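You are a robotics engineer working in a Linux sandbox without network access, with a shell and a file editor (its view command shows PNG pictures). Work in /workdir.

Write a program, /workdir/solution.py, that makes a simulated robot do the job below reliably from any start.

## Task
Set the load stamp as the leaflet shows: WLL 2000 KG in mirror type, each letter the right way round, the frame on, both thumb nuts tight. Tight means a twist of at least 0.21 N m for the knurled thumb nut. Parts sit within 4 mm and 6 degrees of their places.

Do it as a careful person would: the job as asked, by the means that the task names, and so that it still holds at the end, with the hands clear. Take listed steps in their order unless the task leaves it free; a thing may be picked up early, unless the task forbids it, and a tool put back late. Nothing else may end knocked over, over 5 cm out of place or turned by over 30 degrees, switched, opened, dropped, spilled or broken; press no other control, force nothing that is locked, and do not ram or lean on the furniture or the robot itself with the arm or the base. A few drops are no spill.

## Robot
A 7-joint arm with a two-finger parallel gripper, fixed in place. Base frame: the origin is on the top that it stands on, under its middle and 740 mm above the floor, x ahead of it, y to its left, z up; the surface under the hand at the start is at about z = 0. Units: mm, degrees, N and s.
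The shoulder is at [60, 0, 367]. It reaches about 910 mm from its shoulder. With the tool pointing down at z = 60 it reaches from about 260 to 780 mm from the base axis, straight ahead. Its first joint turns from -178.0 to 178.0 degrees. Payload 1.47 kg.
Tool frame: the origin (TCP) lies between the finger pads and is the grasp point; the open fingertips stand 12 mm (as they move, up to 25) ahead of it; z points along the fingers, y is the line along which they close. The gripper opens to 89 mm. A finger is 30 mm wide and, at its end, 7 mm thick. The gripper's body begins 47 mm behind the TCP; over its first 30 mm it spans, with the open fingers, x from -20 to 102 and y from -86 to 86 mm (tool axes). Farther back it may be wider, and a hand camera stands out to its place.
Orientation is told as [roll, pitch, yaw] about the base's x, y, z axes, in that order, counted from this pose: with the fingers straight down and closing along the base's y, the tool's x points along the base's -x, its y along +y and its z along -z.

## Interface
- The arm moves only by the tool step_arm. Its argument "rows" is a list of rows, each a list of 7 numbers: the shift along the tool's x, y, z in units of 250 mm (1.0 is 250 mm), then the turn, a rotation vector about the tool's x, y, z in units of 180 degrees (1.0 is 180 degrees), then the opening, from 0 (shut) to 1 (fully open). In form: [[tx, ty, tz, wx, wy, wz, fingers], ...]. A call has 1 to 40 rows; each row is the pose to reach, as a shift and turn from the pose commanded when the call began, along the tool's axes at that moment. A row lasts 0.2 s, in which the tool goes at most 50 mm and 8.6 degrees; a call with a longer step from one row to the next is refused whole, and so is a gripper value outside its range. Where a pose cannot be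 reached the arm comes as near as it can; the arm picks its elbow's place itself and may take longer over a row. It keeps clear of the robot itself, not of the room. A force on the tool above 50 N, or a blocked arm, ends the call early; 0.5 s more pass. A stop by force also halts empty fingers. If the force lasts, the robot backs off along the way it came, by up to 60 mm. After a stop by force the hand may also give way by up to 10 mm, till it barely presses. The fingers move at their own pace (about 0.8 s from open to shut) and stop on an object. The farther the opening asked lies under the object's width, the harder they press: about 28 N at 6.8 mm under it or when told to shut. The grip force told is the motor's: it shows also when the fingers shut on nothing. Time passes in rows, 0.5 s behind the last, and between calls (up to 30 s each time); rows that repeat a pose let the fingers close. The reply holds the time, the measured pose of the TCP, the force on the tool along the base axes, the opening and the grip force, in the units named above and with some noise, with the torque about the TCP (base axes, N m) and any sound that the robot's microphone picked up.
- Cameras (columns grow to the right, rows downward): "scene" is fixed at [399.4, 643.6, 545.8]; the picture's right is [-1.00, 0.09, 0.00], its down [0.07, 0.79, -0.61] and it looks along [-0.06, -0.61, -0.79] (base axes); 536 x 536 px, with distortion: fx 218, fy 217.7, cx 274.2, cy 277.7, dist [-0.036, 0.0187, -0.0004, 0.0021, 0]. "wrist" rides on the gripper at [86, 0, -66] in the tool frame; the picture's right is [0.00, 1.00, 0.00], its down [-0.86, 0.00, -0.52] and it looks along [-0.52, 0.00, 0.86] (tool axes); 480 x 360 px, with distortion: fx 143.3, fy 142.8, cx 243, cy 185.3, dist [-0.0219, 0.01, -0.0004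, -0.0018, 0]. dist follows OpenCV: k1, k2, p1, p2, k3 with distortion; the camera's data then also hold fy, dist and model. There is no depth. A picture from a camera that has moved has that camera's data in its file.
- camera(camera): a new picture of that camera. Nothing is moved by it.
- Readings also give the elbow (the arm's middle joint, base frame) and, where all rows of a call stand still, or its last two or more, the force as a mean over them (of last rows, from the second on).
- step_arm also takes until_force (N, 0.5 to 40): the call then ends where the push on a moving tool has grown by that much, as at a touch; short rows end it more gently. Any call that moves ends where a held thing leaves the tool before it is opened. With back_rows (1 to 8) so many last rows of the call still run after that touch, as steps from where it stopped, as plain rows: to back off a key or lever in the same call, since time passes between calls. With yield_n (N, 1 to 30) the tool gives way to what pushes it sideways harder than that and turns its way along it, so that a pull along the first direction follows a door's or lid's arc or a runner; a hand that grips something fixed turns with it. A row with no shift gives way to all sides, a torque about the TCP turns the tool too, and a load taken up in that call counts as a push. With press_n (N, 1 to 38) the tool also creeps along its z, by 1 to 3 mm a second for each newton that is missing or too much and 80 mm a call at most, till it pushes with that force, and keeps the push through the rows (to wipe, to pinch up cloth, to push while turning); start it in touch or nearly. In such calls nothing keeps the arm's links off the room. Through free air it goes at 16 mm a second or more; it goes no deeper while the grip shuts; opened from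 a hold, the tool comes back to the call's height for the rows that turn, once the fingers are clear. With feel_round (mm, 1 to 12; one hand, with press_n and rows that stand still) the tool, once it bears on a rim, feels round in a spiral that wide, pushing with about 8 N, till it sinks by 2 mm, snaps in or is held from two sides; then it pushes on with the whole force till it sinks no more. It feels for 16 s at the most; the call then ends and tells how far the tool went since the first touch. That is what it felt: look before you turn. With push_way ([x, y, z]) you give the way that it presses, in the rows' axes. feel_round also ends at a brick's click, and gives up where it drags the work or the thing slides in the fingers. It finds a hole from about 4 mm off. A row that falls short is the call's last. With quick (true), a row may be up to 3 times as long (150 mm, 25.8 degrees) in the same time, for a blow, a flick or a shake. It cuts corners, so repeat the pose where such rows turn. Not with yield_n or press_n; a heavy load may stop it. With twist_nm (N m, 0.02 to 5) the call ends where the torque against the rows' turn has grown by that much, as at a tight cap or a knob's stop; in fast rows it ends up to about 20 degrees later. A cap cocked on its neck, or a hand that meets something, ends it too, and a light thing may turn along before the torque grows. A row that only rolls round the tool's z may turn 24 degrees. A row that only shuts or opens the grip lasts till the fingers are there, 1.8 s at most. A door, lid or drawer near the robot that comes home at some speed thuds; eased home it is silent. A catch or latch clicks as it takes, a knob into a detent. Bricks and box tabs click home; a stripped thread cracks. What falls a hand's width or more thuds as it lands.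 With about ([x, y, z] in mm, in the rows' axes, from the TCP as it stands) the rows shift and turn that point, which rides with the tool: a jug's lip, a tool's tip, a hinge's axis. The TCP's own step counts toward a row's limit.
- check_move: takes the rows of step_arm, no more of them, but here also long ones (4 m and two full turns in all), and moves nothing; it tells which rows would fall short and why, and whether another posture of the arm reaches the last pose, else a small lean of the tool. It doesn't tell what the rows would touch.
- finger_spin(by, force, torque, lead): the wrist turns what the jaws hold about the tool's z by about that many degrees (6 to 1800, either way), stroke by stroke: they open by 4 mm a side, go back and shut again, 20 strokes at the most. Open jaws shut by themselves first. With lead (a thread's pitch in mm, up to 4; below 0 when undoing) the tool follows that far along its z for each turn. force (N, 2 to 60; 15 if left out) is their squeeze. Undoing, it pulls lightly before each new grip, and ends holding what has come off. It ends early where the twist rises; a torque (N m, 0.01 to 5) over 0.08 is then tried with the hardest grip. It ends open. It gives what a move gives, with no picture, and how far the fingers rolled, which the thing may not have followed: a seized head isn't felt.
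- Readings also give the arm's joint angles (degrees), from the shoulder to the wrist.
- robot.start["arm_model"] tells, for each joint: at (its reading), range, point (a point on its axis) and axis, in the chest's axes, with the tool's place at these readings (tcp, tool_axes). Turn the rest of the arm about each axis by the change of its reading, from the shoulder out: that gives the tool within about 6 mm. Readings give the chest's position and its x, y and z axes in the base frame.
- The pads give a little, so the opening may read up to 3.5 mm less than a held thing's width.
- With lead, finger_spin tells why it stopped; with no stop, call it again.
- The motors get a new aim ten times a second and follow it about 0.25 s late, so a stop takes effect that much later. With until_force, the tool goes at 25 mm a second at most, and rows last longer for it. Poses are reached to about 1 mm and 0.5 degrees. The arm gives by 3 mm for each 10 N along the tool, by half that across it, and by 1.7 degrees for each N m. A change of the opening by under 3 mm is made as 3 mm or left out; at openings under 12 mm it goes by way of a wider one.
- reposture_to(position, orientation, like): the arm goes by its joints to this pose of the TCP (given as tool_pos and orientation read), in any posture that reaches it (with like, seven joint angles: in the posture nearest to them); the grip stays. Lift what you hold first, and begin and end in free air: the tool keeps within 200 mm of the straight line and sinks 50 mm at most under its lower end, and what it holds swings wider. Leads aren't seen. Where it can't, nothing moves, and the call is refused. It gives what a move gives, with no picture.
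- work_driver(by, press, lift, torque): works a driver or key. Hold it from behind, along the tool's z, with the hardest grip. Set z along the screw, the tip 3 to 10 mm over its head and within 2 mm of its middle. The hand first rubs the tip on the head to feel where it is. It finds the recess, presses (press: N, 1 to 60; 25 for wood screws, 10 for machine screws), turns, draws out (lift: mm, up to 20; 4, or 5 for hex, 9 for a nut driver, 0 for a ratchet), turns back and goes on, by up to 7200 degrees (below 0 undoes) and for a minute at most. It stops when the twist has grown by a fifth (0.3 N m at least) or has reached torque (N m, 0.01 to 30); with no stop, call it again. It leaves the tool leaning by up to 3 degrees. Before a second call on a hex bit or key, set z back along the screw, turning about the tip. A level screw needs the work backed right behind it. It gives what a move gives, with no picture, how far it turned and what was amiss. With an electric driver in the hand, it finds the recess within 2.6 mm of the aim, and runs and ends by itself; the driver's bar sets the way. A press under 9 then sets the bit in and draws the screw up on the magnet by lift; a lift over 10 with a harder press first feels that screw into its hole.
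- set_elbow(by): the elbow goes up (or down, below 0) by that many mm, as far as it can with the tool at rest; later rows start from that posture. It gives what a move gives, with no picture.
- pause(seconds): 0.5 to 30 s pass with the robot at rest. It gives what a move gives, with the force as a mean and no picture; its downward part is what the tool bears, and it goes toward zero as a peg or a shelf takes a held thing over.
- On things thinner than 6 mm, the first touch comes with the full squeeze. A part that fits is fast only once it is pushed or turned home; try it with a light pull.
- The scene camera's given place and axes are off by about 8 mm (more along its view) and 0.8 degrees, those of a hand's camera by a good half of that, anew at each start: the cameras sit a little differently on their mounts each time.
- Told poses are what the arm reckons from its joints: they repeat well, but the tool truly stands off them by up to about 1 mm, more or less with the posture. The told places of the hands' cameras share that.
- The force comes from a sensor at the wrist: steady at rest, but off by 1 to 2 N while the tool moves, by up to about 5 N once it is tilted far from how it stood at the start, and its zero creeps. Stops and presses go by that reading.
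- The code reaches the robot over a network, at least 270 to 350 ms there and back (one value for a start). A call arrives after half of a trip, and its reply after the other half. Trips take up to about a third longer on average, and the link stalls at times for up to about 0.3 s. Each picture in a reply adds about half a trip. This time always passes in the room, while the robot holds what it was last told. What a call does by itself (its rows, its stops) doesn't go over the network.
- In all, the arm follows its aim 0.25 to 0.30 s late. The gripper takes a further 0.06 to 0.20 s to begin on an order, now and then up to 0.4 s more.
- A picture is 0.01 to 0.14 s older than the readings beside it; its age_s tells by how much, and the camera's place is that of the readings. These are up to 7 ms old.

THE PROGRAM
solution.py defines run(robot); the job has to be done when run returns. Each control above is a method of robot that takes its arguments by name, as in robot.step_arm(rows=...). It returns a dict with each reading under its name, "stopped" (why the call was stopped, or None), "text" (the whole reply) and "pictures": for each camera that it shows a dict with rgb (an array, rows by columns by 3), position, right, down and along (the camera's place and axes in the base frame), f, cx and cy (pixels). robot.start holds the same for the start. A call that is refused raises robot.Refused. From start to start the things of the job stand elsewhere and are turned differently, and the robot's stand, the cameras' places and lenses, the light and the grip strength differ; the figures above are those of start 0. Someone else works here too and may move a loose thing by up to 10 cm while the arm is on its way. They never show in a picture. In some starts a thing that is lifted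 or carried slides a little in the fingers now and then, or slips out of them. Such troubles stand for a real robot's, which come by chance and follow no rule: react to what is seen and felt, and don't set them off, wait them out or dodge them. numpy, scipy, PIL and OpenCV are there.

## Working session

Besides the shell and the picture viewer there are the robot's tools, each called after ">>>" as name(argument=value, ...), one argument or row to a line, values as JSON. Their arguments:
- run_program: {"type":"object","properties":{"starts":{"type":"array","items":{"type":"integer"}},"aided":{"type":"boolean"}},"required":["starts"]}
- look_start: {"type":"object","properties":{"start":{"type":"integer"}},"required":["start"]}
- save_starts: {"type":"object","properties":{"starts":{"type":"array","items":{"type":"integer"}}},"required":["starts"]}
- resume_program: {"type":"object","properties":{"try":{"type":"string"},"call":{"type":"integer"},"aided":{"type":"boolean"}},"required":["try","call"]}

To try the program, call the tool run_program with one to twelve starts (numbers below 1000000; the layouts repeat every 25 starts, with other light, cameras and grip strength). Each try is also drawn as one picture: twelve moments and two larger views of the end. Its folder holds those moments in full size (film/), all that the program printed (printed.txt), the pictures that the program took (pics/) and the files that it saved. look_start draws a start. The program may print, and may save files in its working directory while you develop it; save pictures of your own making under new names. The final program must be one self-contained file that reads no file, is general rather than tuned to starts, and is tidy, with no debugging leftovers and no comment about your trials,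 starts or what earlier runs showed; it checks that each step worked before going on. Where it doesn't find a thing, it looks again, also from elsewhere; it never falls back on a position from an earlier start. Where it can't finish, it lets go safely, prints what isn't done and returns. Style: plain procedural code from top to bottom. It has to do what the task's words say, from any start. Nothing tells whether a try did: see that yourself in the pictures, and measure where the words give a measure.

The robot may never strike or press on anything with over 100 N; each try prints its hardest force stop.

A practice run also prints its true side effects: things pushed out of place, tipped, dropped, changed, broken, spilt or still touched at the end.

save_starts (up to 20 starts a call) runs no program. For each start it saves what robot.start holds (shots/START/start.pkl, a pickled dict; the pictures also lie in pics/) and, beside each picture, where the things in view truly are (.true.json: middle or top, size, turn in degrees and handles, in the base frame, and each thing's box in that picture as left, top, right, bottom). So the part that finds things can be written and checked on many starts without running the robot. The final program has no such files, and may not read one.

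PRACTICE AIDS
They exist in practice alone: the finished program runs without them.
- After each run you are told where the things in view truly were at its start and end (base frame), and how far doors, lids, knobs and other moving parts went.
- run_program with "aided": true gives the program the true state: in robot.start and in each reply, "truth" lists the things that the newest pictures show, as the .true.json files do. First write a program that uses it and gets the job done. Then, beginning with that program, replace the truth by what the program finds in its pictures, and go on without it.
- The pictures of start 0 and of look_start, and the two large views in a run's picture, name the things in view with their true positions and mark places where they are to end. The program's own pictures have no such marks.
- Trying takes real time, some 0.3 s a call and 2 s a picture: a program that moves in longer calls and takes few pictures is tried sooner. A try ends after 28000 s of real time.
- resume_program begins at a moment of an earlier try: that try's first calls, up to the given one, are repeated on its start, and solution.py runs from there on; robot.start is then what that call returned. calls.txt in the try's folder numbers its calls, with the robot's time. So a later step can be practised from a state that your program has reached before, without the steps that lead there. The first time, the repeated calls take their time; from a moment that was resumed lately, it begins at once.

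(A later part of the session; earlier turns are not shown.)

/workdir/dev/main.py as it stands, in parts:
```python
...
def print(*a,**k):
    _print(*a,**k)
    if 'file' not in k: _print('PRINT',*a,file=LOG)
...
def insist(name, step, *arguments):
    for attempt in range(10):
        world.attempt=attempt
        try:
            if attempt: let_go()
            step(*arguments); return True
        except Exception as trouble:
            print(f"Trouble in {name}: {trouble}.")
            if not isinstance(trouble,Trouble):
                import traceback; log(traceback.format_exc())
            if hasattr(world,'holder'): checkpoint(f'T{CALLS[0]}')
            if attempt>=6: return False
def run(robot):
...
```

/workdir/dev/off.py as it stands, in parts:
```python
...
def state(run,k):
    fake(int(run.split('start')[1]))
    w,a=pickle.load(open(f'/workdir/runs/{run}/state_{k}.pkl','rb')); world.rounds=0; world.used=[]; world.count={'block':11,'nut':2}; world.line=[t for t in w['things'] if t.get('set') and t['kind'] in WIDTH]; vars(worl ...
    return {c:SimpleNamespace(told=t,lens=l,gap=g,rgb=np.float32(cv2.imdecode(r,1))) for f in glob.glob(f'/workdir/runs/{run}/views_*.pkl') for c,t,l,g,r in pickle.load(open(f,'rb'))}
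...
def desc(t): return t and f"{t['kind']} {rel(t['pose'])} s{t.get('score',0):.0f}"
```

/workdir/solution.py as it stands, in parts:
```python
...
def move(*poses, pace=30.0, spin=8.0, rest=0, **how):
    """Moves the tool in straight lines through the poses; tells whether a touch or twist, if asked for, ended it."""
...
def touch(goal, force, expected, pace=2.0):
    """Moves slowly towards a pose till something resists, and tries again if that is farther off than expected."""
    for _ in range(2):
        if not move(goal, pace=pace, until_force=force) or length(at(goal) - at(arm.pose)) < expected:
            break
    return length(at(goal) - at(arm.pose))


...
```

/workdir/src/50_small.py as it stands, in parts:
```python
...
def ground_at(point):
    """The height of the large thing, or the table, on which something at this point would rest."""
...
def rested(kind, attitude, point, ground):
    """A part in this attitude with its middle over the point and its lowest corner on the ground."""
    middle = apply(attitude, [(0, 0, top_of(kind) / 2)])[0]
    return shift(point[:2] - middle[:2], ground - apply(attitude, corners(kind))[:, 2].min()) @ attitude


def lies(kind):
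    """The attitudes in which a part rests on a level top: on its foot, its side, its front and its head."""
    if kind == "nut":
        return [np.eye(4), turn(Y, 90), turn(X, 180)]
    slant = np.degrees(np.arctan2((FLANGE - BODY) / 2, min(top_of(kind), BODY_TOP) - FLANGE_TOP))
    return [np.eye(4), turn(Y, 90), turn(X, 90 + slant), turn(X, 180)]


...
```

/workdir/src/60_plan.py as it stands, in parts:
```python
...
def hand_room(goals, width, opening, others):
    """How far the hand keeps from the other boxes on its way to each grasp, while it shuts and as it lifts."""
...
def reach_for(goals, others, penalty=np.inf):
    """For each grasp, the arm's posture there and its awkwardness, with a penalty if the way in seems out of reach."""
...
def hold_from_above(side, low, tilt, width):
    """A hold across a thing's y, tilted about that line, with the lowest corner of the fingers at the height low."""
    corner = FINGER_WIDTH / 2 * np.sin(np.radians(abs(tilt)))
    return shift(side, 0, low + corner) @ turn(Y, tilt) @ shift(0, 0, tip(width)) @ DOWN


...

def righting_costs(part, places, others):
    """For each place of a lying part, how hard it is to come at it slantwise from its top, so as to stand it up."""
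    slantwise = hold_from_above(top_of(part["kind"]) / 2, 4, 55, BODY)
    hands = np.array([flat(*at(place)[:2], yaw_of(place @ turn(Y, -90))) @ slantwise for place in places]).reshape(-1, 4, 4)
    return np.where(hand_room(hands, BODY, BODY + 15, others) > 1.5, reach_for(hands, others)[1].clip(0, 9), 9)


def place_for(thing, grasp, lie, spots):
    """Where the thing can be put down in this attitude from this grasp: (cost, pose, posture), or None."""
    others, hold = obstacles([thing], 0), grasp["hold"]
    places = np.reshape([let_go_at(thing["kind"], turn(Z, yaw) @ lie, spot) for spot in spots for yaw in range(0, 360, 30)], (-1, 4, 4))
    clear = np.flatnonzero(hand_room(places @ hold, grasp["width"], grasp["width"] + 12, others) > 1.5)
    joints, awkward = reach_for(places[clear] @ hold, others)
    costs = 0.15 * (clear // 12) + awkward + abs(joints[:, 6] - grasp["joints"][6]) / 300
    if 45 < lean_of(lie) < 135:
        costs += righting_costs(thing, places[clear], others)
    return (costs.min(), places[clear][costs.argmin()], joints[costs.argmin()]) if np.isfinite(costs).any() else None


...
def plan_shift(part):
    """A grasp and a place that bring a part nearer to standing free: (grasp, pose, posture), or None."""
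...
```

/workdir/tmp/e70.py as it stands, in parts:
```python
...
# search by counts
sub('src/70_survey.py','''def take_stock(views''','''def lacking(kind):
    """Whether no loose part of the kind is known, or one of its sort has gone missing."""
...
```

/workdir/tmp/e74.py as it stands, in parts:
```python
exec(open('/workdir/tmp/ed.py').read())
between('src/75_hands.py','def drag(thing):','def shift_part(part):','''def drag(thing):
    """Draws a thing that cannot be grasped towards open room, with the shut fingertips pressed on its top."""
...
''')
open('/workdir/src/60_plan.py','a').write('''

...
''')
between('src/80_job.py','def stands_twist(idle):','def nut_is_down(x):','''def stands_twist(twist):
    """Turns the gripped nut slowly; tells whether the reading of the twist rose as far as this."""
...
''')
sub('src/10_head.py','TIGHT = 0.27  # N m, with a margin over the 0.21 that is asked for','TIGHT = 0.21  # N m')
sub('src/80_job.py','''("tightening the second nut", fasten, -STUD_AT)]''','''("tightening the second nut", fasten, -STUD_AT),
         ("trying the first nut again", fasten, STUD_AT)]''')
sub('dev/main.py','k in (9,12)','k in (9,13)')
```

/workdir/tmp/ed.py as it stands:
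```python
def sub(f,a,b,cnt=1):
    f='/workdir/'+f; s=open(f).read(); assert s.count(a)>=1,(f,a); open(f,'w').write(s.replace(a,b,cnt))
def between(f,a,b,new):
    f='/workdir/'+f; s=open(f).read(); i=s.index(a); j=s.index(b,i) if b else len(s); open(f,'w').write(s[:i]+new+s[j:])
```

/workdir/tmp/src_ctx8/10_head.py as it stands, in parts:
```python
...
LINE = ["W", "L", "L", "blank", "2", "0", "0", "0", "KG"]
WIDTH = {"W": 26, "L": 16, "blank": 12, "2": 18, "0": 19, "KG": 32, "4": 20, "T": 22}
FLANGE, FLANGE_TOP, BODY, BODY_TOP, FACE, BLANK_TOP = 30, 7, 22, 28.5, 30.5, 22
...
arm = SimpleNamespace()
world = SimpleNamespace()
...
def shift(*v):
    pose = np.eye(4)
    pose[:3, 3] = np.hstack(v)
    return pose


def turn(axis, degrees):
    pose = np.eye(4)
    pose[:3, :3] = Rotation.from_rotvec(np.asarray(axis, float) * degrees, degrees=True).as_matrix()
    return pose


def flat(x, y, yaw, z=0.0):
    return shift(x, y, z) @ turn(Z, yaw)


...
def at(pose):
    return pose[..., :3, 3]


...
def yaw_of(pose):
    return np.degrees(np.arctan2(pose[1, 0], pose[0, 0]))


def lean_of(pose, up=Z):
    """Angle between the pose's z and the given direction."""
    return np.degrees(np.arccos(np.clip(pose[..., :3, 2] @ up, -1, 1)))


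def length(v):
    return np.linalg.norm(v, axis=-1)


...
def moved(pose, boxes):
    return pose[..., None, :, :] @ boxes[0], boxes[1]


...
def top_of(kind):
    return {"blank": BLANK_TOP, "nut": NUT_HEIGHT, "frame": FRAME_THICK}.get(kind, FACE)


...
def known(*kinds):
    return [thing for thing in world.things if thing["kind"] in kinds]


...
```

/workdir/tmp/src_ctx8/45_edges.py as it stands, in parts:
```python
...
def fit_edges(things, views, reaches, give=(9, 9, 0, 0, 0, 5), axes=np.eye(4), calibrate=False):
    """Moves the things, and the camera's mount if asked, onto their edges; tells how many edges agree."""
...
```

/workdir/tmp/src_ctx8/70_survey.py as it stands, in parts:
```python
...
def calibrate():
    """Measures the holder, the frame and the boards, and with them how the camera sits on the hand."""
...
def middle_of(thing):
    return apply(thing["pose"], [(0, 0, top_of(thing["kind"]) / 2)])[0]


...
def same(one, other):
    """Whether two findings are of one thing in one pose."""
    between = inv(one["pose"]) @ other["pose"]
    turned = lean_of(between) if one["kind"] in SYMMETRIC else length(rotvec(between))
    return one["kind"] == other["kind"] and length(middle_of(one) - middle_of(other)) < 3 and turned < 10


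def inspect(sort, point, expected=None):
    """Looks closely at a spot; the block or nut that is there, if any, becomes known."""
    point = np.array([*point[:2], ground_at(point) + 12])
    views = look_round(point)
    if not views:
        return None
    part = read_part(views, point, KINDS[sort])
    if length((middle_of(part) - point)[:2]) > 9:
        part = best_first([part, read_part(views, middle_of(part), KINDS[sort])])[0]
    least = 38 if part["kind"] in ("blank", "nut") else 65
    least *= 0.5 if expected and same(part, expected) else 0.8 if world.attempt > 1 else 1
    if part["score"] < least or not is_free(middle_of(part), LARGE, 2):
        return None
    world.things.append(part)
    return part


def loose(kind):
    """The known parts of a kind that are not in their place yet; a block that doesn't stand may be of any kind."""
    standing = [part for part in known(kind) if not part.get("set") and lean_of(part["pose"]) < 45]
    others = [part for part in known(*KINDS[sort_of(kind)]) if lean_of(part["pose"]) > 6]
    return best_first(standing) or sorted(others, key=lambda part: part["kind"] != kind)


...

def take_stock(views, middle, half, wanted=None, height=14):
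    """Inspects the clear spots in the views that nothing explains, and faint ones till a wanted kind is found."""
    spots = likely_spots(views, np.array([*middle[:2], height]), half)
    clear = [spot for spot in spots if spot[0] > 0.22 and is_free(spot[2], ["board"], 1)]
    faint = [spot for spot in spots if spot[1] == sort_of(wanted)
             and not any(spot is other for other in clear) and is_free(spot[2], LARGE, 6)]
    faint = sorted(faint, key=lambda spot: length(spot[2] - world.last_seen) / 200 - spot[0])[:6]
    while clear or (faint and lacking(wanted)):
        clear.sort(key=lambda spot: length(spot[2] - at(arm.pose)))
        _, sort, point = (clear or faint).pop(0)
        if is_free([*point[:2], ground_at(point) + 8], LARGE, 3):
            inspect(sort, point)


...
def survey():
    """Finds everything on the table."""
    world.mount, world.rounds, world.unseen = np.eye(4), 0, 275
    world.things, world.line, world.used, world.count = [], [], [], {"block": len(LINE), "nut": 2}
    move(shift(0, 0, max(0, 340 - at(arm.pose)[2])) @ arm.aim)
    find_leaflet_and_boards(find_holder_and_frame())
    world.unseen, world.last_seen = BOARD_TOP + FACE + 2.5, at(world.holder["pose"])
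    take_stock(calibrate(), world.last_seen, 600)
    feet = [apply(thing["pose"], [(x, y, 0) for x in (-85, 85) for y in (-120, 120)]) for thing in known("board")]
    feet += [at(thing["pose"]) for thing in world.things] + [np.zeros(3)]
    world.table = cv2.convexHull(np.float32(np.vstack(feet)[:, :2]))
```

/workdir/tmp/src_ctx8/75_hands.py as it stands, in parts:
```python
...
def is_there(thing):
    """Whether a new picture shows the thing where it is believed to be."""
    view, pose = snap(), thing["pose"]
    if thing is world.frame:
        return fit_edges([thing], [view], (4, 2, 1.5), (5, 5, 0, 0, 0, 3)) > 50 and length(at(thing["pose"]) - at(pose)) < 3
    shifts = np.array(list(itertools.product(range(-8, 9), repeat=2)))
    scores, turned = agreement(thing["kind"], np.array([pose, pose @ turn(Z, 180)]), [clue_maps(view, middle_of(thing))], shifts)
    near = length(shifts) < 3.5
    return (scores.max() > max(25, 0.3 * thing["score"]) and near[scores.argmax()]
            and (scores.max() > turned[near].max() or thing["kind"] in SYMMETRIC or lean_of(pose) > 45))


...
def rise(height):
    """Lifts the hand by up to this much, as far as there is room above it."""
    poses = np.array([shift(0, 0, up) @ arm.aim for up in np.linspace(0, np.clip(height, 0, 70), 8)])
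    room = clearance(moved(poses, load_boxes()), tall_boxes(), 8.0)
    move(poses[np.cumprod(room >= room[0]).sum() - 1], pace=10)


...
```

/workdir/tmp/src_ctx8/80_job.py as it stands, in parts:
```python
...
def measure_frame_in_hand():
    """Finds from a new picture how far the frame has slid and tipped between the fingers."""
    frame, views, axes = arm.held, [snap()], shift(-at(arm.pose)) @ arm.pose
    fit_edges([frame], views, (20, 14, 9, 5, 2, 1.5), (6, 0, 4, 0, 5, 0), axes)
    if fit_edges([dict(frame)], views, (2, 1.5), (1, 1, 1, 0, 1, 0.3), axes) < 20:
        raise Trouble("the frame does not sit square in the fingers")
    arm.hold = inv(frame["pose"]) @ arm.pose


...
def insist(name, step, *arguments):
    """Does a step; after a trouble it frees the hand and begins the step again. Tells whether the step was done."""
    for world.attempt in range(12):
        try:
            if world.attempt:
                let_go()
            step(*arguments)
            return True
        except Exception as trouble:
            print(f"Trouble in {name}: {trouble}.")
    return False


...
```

```bash
cd /workdir/tmp && cat > e1.py <<'EOF'
from ed import *
between('src/60_plan.py','def righting_costs(','def place_for(','''def righting_costs(part, lie, places, others):
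    """For each place of a lying part, how hard it is to come at its top from the side, so as to stand it up."""
    slantwise = hold_from_above(top_of(part["kind"]) / 2, 2, lean_of(lie) - 40, BODY)
    hands = np.reshape([flat(*at(place)[:2], yaw_of(place @ turn(Y, -90))) @ slantwise for place in places], (-1, 4, 4))
    return np.where(hand_room(hands, BODY, BODY + 15, moved(shift(0, 0, 1), others)) > 0, reach_for(hands, others)[1].clip(0, 9), 9)


''')
sub('src/60_plan.py','righting_costs(thing, places[clear], others)','righting_costs(thing, lie, places[clear], others)')
sub('src/60_plan.py','hand_room(hands, BODY, BODY + 15, moved(shift(0, 0, 1), others)) > 0','hand_room(hands, BODY, BODY + 15, others) > 1')
EOF
python3 e1.py; cat > t1.py <<'EOF'
exec(open('/workdir/dev/off.py').read())
rng=np.random.default_rng(int(sys.argv[1]))
for run,tag in [('031_start403','T874')]+[(r,rng.integers(1,9)) for r in sys.argv[2:]]:
  for rep in range(2):
    V=state(run,tag); world.attempt=0; arm.held=None
    L=[t for t in known(*LINE) if not t.get('set')]; b=L[rng.integers(len(L))] if rep or not loose('blank') else loose('blank')[0]
    b['pose']=rested(b['kind'],turn(Z,rng.uniform(0,360))@lies(b['kind'])[2 if not rep else rng.integers(1,4)],middle_of(b),ground_at(middle_of(b)))
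    s=f'{run} {desc(b)}: '
    for k in range(6):
        t0=time.time(); r=plan_shift(b)
        if not r: s+='NONE'; break
        s+=f"[w{r[0]['width']:.0f} c{r[0]['cost']:.1f} t{lean_of(b['pose']@r[0]['hold'],-Z):.0f}>{lean_of(r[1]@r[0]['hold'],-Z):.0f} L{lean_of(r[1]):.0f} {time.time()-t0:.0f}s]"
        b['pose']=r[1]; world.used.append(at(r[1]))
        if lean_of(b['pose'])<4: break
    print(s,flush=True)
EOF
(OMP_NUM_THREADS=1 python3 t1.py 1 031_start40{0,1,2,4,5,6} > o1.txt & OMP_NUM_THREADS=1 python3 t1.py 2 031_start41{3,4,8,9} 030_start30{8,9} > o2.txt; wait; cat o1.txt o2.txt)
```

```text
031_start403 blank uvz[-108.8 -140.4   16.3] yaw74 lean105 s109: [w12 c0.8 t5>5 L105 2s][w12 c3.8 t65>40 L0 0s]
031_start403 0 uvz[179.6 172.8  18.5] yaw-116 lean90 s162: [w22 c3.4 t50>40 L0 1s]
031_start400 blank uvz[-236.9  -78.    25.3] yaw28 lean105 s95: [w12 c5.3 t45>60 L0 0s]
031_start400 0 uvz[302.2 133.8  16. ] yaw-72 lean101 s206: [w30 c2.9 t11>11 L101 2s][w19 c2.4 t61>40 L0 0s]
031_start401 0 uvz[373.1 142.4  16. ] yaw-3 lean101 s204: [w19 c1.0 t1>1 L101 3s][w19 c2.3 t61>40 L0 0s]
031_start401 0 uvz[372.3 127.5  28.5] yaw-81 lean180 s204: [w19 c1.4 t70>9 L101 2s][w19 c2.4 t71>30 L0 1s]
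031_start402 0 uvz[407.6   1.3  16. ] yaw57 lean101 s180: [w19 c3.1 t71>30 L0 1s]
031_start402 0 uvz[413.5   6.8   9.5] yaw-64 lean90 s180: [w22 c4.9 t40>50 L0 0s]
031_start404 KG uvz[-56.8 -81.   16. ] yaw132 lean101 s322: [w32 c0.8 t1>1 L101 3s][w32 c1.9 t71>30 L0 1s]
031_start404 KG uvz[-45.6 -71.   28.5] yaw-131 lean180 s322: [w30 c2.3 t50>40 L90 2s][w22 c1.8 t50>40 L0 1s]
031_start405 blank uvz[-283.8   23.6   25.3] yaw-131 lean105 s88: [w12 c0.8 t5>5 L105 3s][w12 c3.3 t65>40 L0 0s]
031_start405 W uvz[228.6 100.9  22. ] yaw44 lean90 s241: [w22 c2.5 t40>50 L0 1s]
031_start406 blank uvz[-162.   122.    16.3] yaw-92 lean105 s130: [w12 c0.8 t5>5 L105 2s][w12 c4.4 t65>40 L0 0s]
031_start406 2 uvz[157.8  51.3  28.5] yaw86 lean180 s179: [w18 c2.6 t50>29 L101 1s][w18 c2.7 t61>40 L0 1s]
031_start403 blank uvz[-107.3 -149.5   16.3] yaw125 lean105 s109: [w12 c0.8 t5>5 L105 3s][w12 c3.8 t65>40 L0 0s]
031_start403 KG uvz[-77.2 -59.9  16. ] yaw-6 lean101 s331: [w32 c0.9 t1>1 L101 4s][w32 c2.4 t61>40 L0 0s]
031_start413 0 uvz[-137.  -212.7   16. ] yaw111 lean101 s216: [w19 c5.0 t31>70 L0 0s]
031_start413 KG uvz[450.8  94.2  16. ] yaw-170 lean90 s315: [w22 c3.2 t60>30 L0 1s]
031_start414 blank uvz[-52.7 164.9  16.3] yaw-116 lean105 s73: [w12 c0.9 t5>5 L105 2s][w12 c3.4 t65>40 L0 0s]
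031_start414 L uvz[-126.   -94.1   28.5] yaw96 lean180 s163: [w16 c2.7 t60>19 L101 1s][w16 c2.4 t71>30 L0 1s]
031_start418 blank uvz[-315.2   79.2   25.3] yaw-24 lean105 s86: [w30 c2.0 t15>15 L105 13s][w12 c3.1 t75>30 L0 0s]
031_start418 L uvz[266.  116.3  17. ] yaw-113 lean90 s136: [w22 c2.9 t50>40 L0 0s]
031_start419 KG uvz[194.7  15.1  25. ] yaw83 lean101 s269: [w32 c4.1 t61>40 L0 0s]
031_start419 0 uvz[-248.1 -144.8   28.5] yaw-124 lean180 s185: [w19 c2.7 t20>59 L101 2s][w19 c2.3 t71>30 L0 1s]
030_start308 blank uvz[-406.4  102.7   16.3] yaw-157 lean105 s69: [w12 c1.6 t25>25 L105 3s][w12 c3.3 t65>40 L0 0s]
030_start308 KG uvz[200.5  57.3  25. ] yaw-40 lean101 s331: [w32 c5.2 t61>40 L0 1s]
030_start309 0 uvz[-462.9   30.9   16. ] yaw99 lean101 s160: [w19 c5.0 t61>40 L0 0s]
030_start309 0 uvz[-448.1   33.1   28.5] yaw-108 lean180 s160: [w19 c1.5 t60>19 L101 2s][w19 c2.4 t61>40 L0 0s]
```

```bash
cd /workdir/tmp && cat > e1.py <<'EOF'
from ed import *
sub('src/70_survey.py','''    least = 38 if part["kind"] in ("blank", "nut") else 65
    least *= 0.5 if expected and same(part, expected) else 0.8 if world.attempt > 1 else 1
''','''    least = {"blank": 20, "nut": 22 if 60 < lean_of(part["pose"]) < 120 and middle_of(part)[2] < 25 else 36}.get(part["kind"], 65)
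    least *= 0.6 if expected and same(part, expected) else 0.8 if world.attempt > 1 else 1
''')
sub('src/75_hands.py','scores.max() > max(25, 0.3 * thing["score"])','scores.max() > np.clip(25, 0.3 * thing["score"], 0.6 * thing["score"])')
sub('src/10_head.py','''WIDTH = {"W"''','''SPARES = ["4", "T"]
WIDTH = {"W"''')
sub('src/70_survey.py','{"block": len(LINE), "nut": 2}','{"block": len(LINE + SPARES), "nut": 2}')
sub('src/70_survey.py','spot[0] > 0.22 and','spot[0] > 0.3 and')
sub('src/70_survey.py','length(spot[2] - world.last_seen) / 200 - spot[0])[:6]','length(spot[2] - middle) / half / 6 - spot[0])[:8]')
sub('src/70_survey.py','take_stock(calibrate(), world.last_seen, 600)','take_stock(calibrate(), world.last_seen, 600, "blank")')
sub('src/70_survey.py','middle, half, wanted=None, height=14','middle, half, wanted, height=14')
sub('src/80_job.py','''    fit_edges([frame], views, (20, 14, 9, 5, 2, 1.5), (6, 0, 4, 0, 5, 0), axes)
    if fit_edges([dict(frame)], views, (2, 1.5), (1, 1, 1, 0, 1, 0.3), axes) < 20:
''','''    agreeing = fit_edges([frame], views, (20, 14, 9, 5, 2, 1.5), (6, 0, 4, 0, 5, 0), axes)
    if max(agreeing, fit_edges([dict(frame)], views, (2, 1.5), (1, 1, 1, 0, 1, 0.3), axes)) < 20:
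''')
EOF
python3 e1.py; cd ..; sed -n 735,792p runs/031_start403/log.txt | cut -c1-230
```

```text
  ## plan_shift blank uvz[ 81.9 148.6  16.3] yaw61 lean105 s100 -> w12 cost0.9 tilt5 to uvz[-189.2 -146.5   16.3] yaw92 lean105 tilt5 1.3s
532 t1009 move<grip<pick_up 3  uvz [100.7 102.6  88. ] rpy [ 12.6 -15.7 -89.6] F [-0.7 -0.4 -0.2] T [ 0.03 -0.13  0.02] op 26.8 | 
533 t1012 swing_to<<genexpr><try_travel reposture_to  uvz [ 90.7 143.3 107.6] rpy [ -0.   -5.  -28.4] F [-0.2 -0.3 -0.3] T [ 0.04 -0.04  0.  ] op 26.8 | 
534 snap<snap<is_there camera {'camera': 'wrist'}
  ## agreement blank [128. 127.] [0 0]
  ## is_there blank uvz[ 81.9 148.6  16.3] yaw61 lean105 s100 True 0.0s
535 t1015 move<pick_up<shift_part 2 {'until_force': 8} uvz [ 90.9 144.4  61.7] rpy [  0.   -5.1 -28.5] F [-0.1 -0.3 -0.3] T [ 0.02 -0.03 -0.01] op 26.8 | 
536 t1017 move<touch<g 6 {'until_force': 6} uvz [ 93.1 142.9  32.2] rpy [  0.   -5.1 -28.5] F [-0.3 -0.2  0. ] T [ 0.02 -0.06  0.  ] op 26.8 | 
  ## touch 0.4 0.0s
537 t1018 move<grip<pick_up 3  uvz [ 92.8 143.   32.4] rpy [  0.   -5.  -28.5] F [-0.5 -0.2  0.1] T [ 0.05 -0.04  0.  ] op 12.0 | 
538 t1020 move<pick_up<shift_part 3  uvz [ 92.4 143.2  92.3] rpy [  0.   -5.1 -28.5] F [-0.1 -0.1 -0.6] T [ 0.01 -0.03 -0.01] op 12.0 | 
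539 t1022 swing_to<<genexpr><try_travel reposture_to  uvz [ 92.4 144.3 133.5] rpy [  0.   -5.1 -28.5] F [-0.2 -0.4 -0.1] T [ 0.05 -0.04  0.  ] op 0.0 | stopped: the held thing left the tool; the commanded pose is now the measured 
PRINT Trouble in setting block 4 (blank): the blank has slipped in the fingers.
CHECKPOINT T539 call 539
540 t1023 let_go<insist<run pause {'seconds': 0.5} uvz [ 92.4 144.3 133.5] rpy [  0.   -5.1 -28.5] F [-0.2 -0.3 -0.1] T [ 0.03 -0.05  0.  ] op 0.0 | 
541 t1024 move<rise<let_go 1  uvz [ 92.4 144.3 133.5] rpy [  0.   -5.1 -28.5] F [-0.2 -0.3 -0.1] T [ 0.04 -0.05  0.  ] op 0.0 | stopped in row 1: the held thing left the tool; the commanded pose is now the measured one
PRINT Trouble in setting block 4 (blank): a move ended early (stopped in row 1: the held thing left the tool; the commanded pose is now the measured one).
CHECKPOINT T541 call 541
542 t1025 let_go<insist<run pause {'seconds': 0.5} uvz [ 92.4 144.3 133.5] rpy [  0.   -5.1 -28.5] F [-0.2 -0.3 -0.1] T [ 0.03 -0.04 -0.01] op 0.0 | 
543 t1026 move<rise<let_go 1  uvz [ 92.4 144.3 133.5] rpy [  0.   -5.1 -28.5] F [-0.2 -0.3 -0.1] T [ 0.04 -0.04  0.  ] op 0.0 | 
544 t1028 move<grip<search 3  uvz [ 92.4 144.3 133.4] rpy [  0.   -5.1 -28.5] F [-0.2 -0.3 -0.2] T [ 0.03 -0.06 -0.01] op 88.8 | 
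545 t1032 swing_to<<genexpr><try_travel reposture_to  uvz [194.  159.5 163.4] rpy [-0.1 -0.1 62. ] F [-0.3 -0.2 -0.3] T [ 0.01 -0.06 -0.01] op 88.8 | 
546 snap<snap<look camera {'camera': 'wrist'}
547 t1035 swing_to<<genexpr><try_travel reposture_to  uvz [ 55.  154.2 162.6] rpy [-0.1 -0.1 62. ] F [-0.5  0.1 -0.3] T [-0.03 -0.07 -0.01] op 88.8 | 
548 snap<snap<look camera {'camera': 'wrist'}
549 t1038 swing_to<<genexpr><try_travel reposture_to  uvz [113.6 104.   88.1] rpy [-12.  -15.9   3.9] F [-0.8 -0.4 -0.1] T [ 0.06 -0.13  0.01] op 88.8 | 
550 snap<snap<look camera {'camera': 'wrist'}
551 t1040 swing_to<<genexpr><try_travel reposture_to  uvz [113.5 103.9 128.9] rpy [-11.9 -15.9   3.9] F [-0.8 -0.4 -0.3] T [ 0.04 -0.13  0.01] op 88.8 | 
552 t1042 swing_to<<genexpr><try_travel reposture_to  uvz [ 82.7 158.1 122.7] rpy [ 15.9 -12.3  90.5] F [0.5 0.4 0.3] T [-0.06  0.07  0.02] op 88.8 | 
553 t1044 swing_to<<genexpr><try_travel reposture_to  uvz [ 83.  158.   82.6] rpy [ 16.1 -12.2  90.3] F [ 0.5  0.  -0.2] T [0.02 0.07 0.  ] op 88.8 | 
554 snap<snap<look camera {'camera': 'wrist'}
555 t1046 swing_to<<genexpr><try_travel reposture_to  uvz [ 83.1 157.5 122.5] rpy [ 16.3 -12.   90.2] F [ 0.1  0.1 -0.4] T [-0.01  0.03  0.01] op 88.8 | 
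556 t1050 swing_to<<genexpr><try_travel reposture_to  uvz [116.6  62.8 127.2] rpy [ 13.2 -15.4 -89.6] F [-0.8 -0.4 -0.3] T [ 0.04 -0.13  0.02] op 88.8 | 
557 t1051 swing_to<<genexpr><try_travel reposture_to  uvz [117.   63.7  86.9] rpy [ 13.2 -15.5 -89.5] F [-0.9 -0.4 -0.3] T [ 0.04 -0.16  0.04] op 88.8 | 
558 snap<snap<look camera {'camera': 'wrist'}
  ## read_part blank uvz[ 66.5 113.5   6. ] yaw-17 lean90 s138 2.2s
   TRUE blank [ 77.2 110.2   6. ] yaw -16 tilt 90 [0.0, 12.0] found mid [ 77.  110.2   6. ]
  ## inspect block [ 72. 111.  14.] -> blank uvz[ 66.5 113.5   6. ] yaw-17 lean90 s138 2.5s
  ## plan_shift blank uvz[ 66.5 113.5   6. ] yaw-17 lean90 s138 -> w22 cost9.3 tilt50 to uvz[ -0.2 -99.6   0. ] yaw2 lean0 tilt40 0.2s
559 t1056 move<grip<pick_up 3  uvz [117.2  63.5  87.1] rpy [ 13.1 -15.5 -89.5] F [-0.9 -0.4 -0.3] T [ 0.03 -0.15  0.03] op 37.2 | 
560 t1058 swing_to<<genexpr><try_travel reposture_to  uvz [116.5  63.8 367.7] rpy [ 12.9 -15.4 -89.6] F [-1.1 -0.3 -0.4] T [ 0.02 -0.17  0.03] op 37.2 | 
561 t1060 swing_to<<genexpr><try_travel reposture_to  uvz [ 73.4 115.  410.3] rpy [  4.1  -4.9 -88.1] F [-0.4 -0.2 -0.6] T [ 0.03 -0.07 -0.01] op 37.2 | 
562 t1062 swing_to<<genexpr><try_travel reposture_to  uvz [439.5 235.  277.2] rpy [  10.3  -16.2 -116.3] F [-0.7 -0.1  0.1] T [ 0.02 -0.11  0.01] op 37.2 | 
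563 t1065 swing_to<<genexpr><try_travel reposture_to  uvz [669.5 -13.5 170.6] rpy [  -7.   -26.1 -136.4] F [-0.   0.2  0.3] T [-0.02 -0.01  0.01] op 37.2 | 
564 t1067 swing_to<<genexpr><try_travel reposture_to  uvz [513.8  99.1 116.5] rpy [ -24.1  -21.7 -100.7] F [0.2 0.5 0.3] T [-0.05 -0.01  0.03] op 37.2 | 
565 t1068 swing_to<<genexpr><try_travel reposture_to  uvz [339.  161.4 157.3] rpy [-32.6  -1.3 -72.2] F [0.3 0.3 0.3] T [-0.03  0.01  0.01] op 37.2 | 
566 t1070 swing_to<<genexpr><try_travel reposture_to  uvz [119.2  97.1 375.9] rpy [  0.4  50.2 -17. ] F [1.3 0.3 0.9] T [-0.05  0.05  0.07] op 37.2 | 
567 t1074 swing_to<<genexpr><try_travel reposture_to  uvz [118.3  97.4  95. ] rpy [ -0.3  50.  -17.2] F [1.5 0.5 1. ] T [-0.09  0.03  0.09] op 37.2 | 
568 snap<snap<is_there camera {'camera': 'wrist'}
  ## agreement blank [120. 120.] [ 1 -2]
  ## is_there blank uvz[ 66.5 113.5   6. ] yaw-17 lean90 s138 True 0.0s
569 t1078 move<pick_up<shift_part 2 {'until_force': 8} uvz [117.9  97.2  50.8] rpy [  0.5  49.9 -17.1] F [1.3 0.5 0.9] T [-0.09  0.03  0.1 ] op 37.2 | 
570 t1080 move<touch<g 6 {'until_force': 6} uvz [ 95.8 104.9  30.7] rpy [  0.5  49.9 -17.1] F [1.  0.5 0.8] T [-0.08  0.01  0.1 ] op 37.2 | 
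  ## touch 0.8 0.0s
571 t1082 move<grip<pick_up 3  uvz [ 96.1 104.9  30.8] rpy [  0.5  49.9 -17.1] F [1.1 0.5 0.9] T [-0.08  0.02  0.11] op 22.0 | 
572 t1083 move<pick_up<shift_part 4  uvz [ 96.2 104.5  90.9] rpy [  0.5  49.8 -17.1] F [1.1 0.4 0.2] T [-0.08  0.02  0.09] op 22.0 | 
PRINT Trouble in setting block 4 (blank): no clear way leads to a pose.
CHECKPOINT T572 call 572
```

```bash
cd /workdir/tmp && cat > e1.py <<'EOF'
from ed import *
sub('src/75_hands.py','    move(poses[np.cumprod(room >= room[0]).sum() - 1], pace=10)','    touch(poses[np.cumprod(room >= room[0]).sum() - 1], 20, 3, pace=10)')
sub('dev/main.py','range(10):','range(12):'); sub('dev/main.py','attempt>=6','attempt>=9')
sub('src/80_job.py','in range(12):\n        try','in range(16):\n        try')
EOF
python3 e1.py; cd ..; ./build.sh dev/log.py dev/main.py && python3 -c "
import ast;ast.parse(open('solution.py').read())" && cat dev/resume.txt
```

```text
2014 solution.py
```

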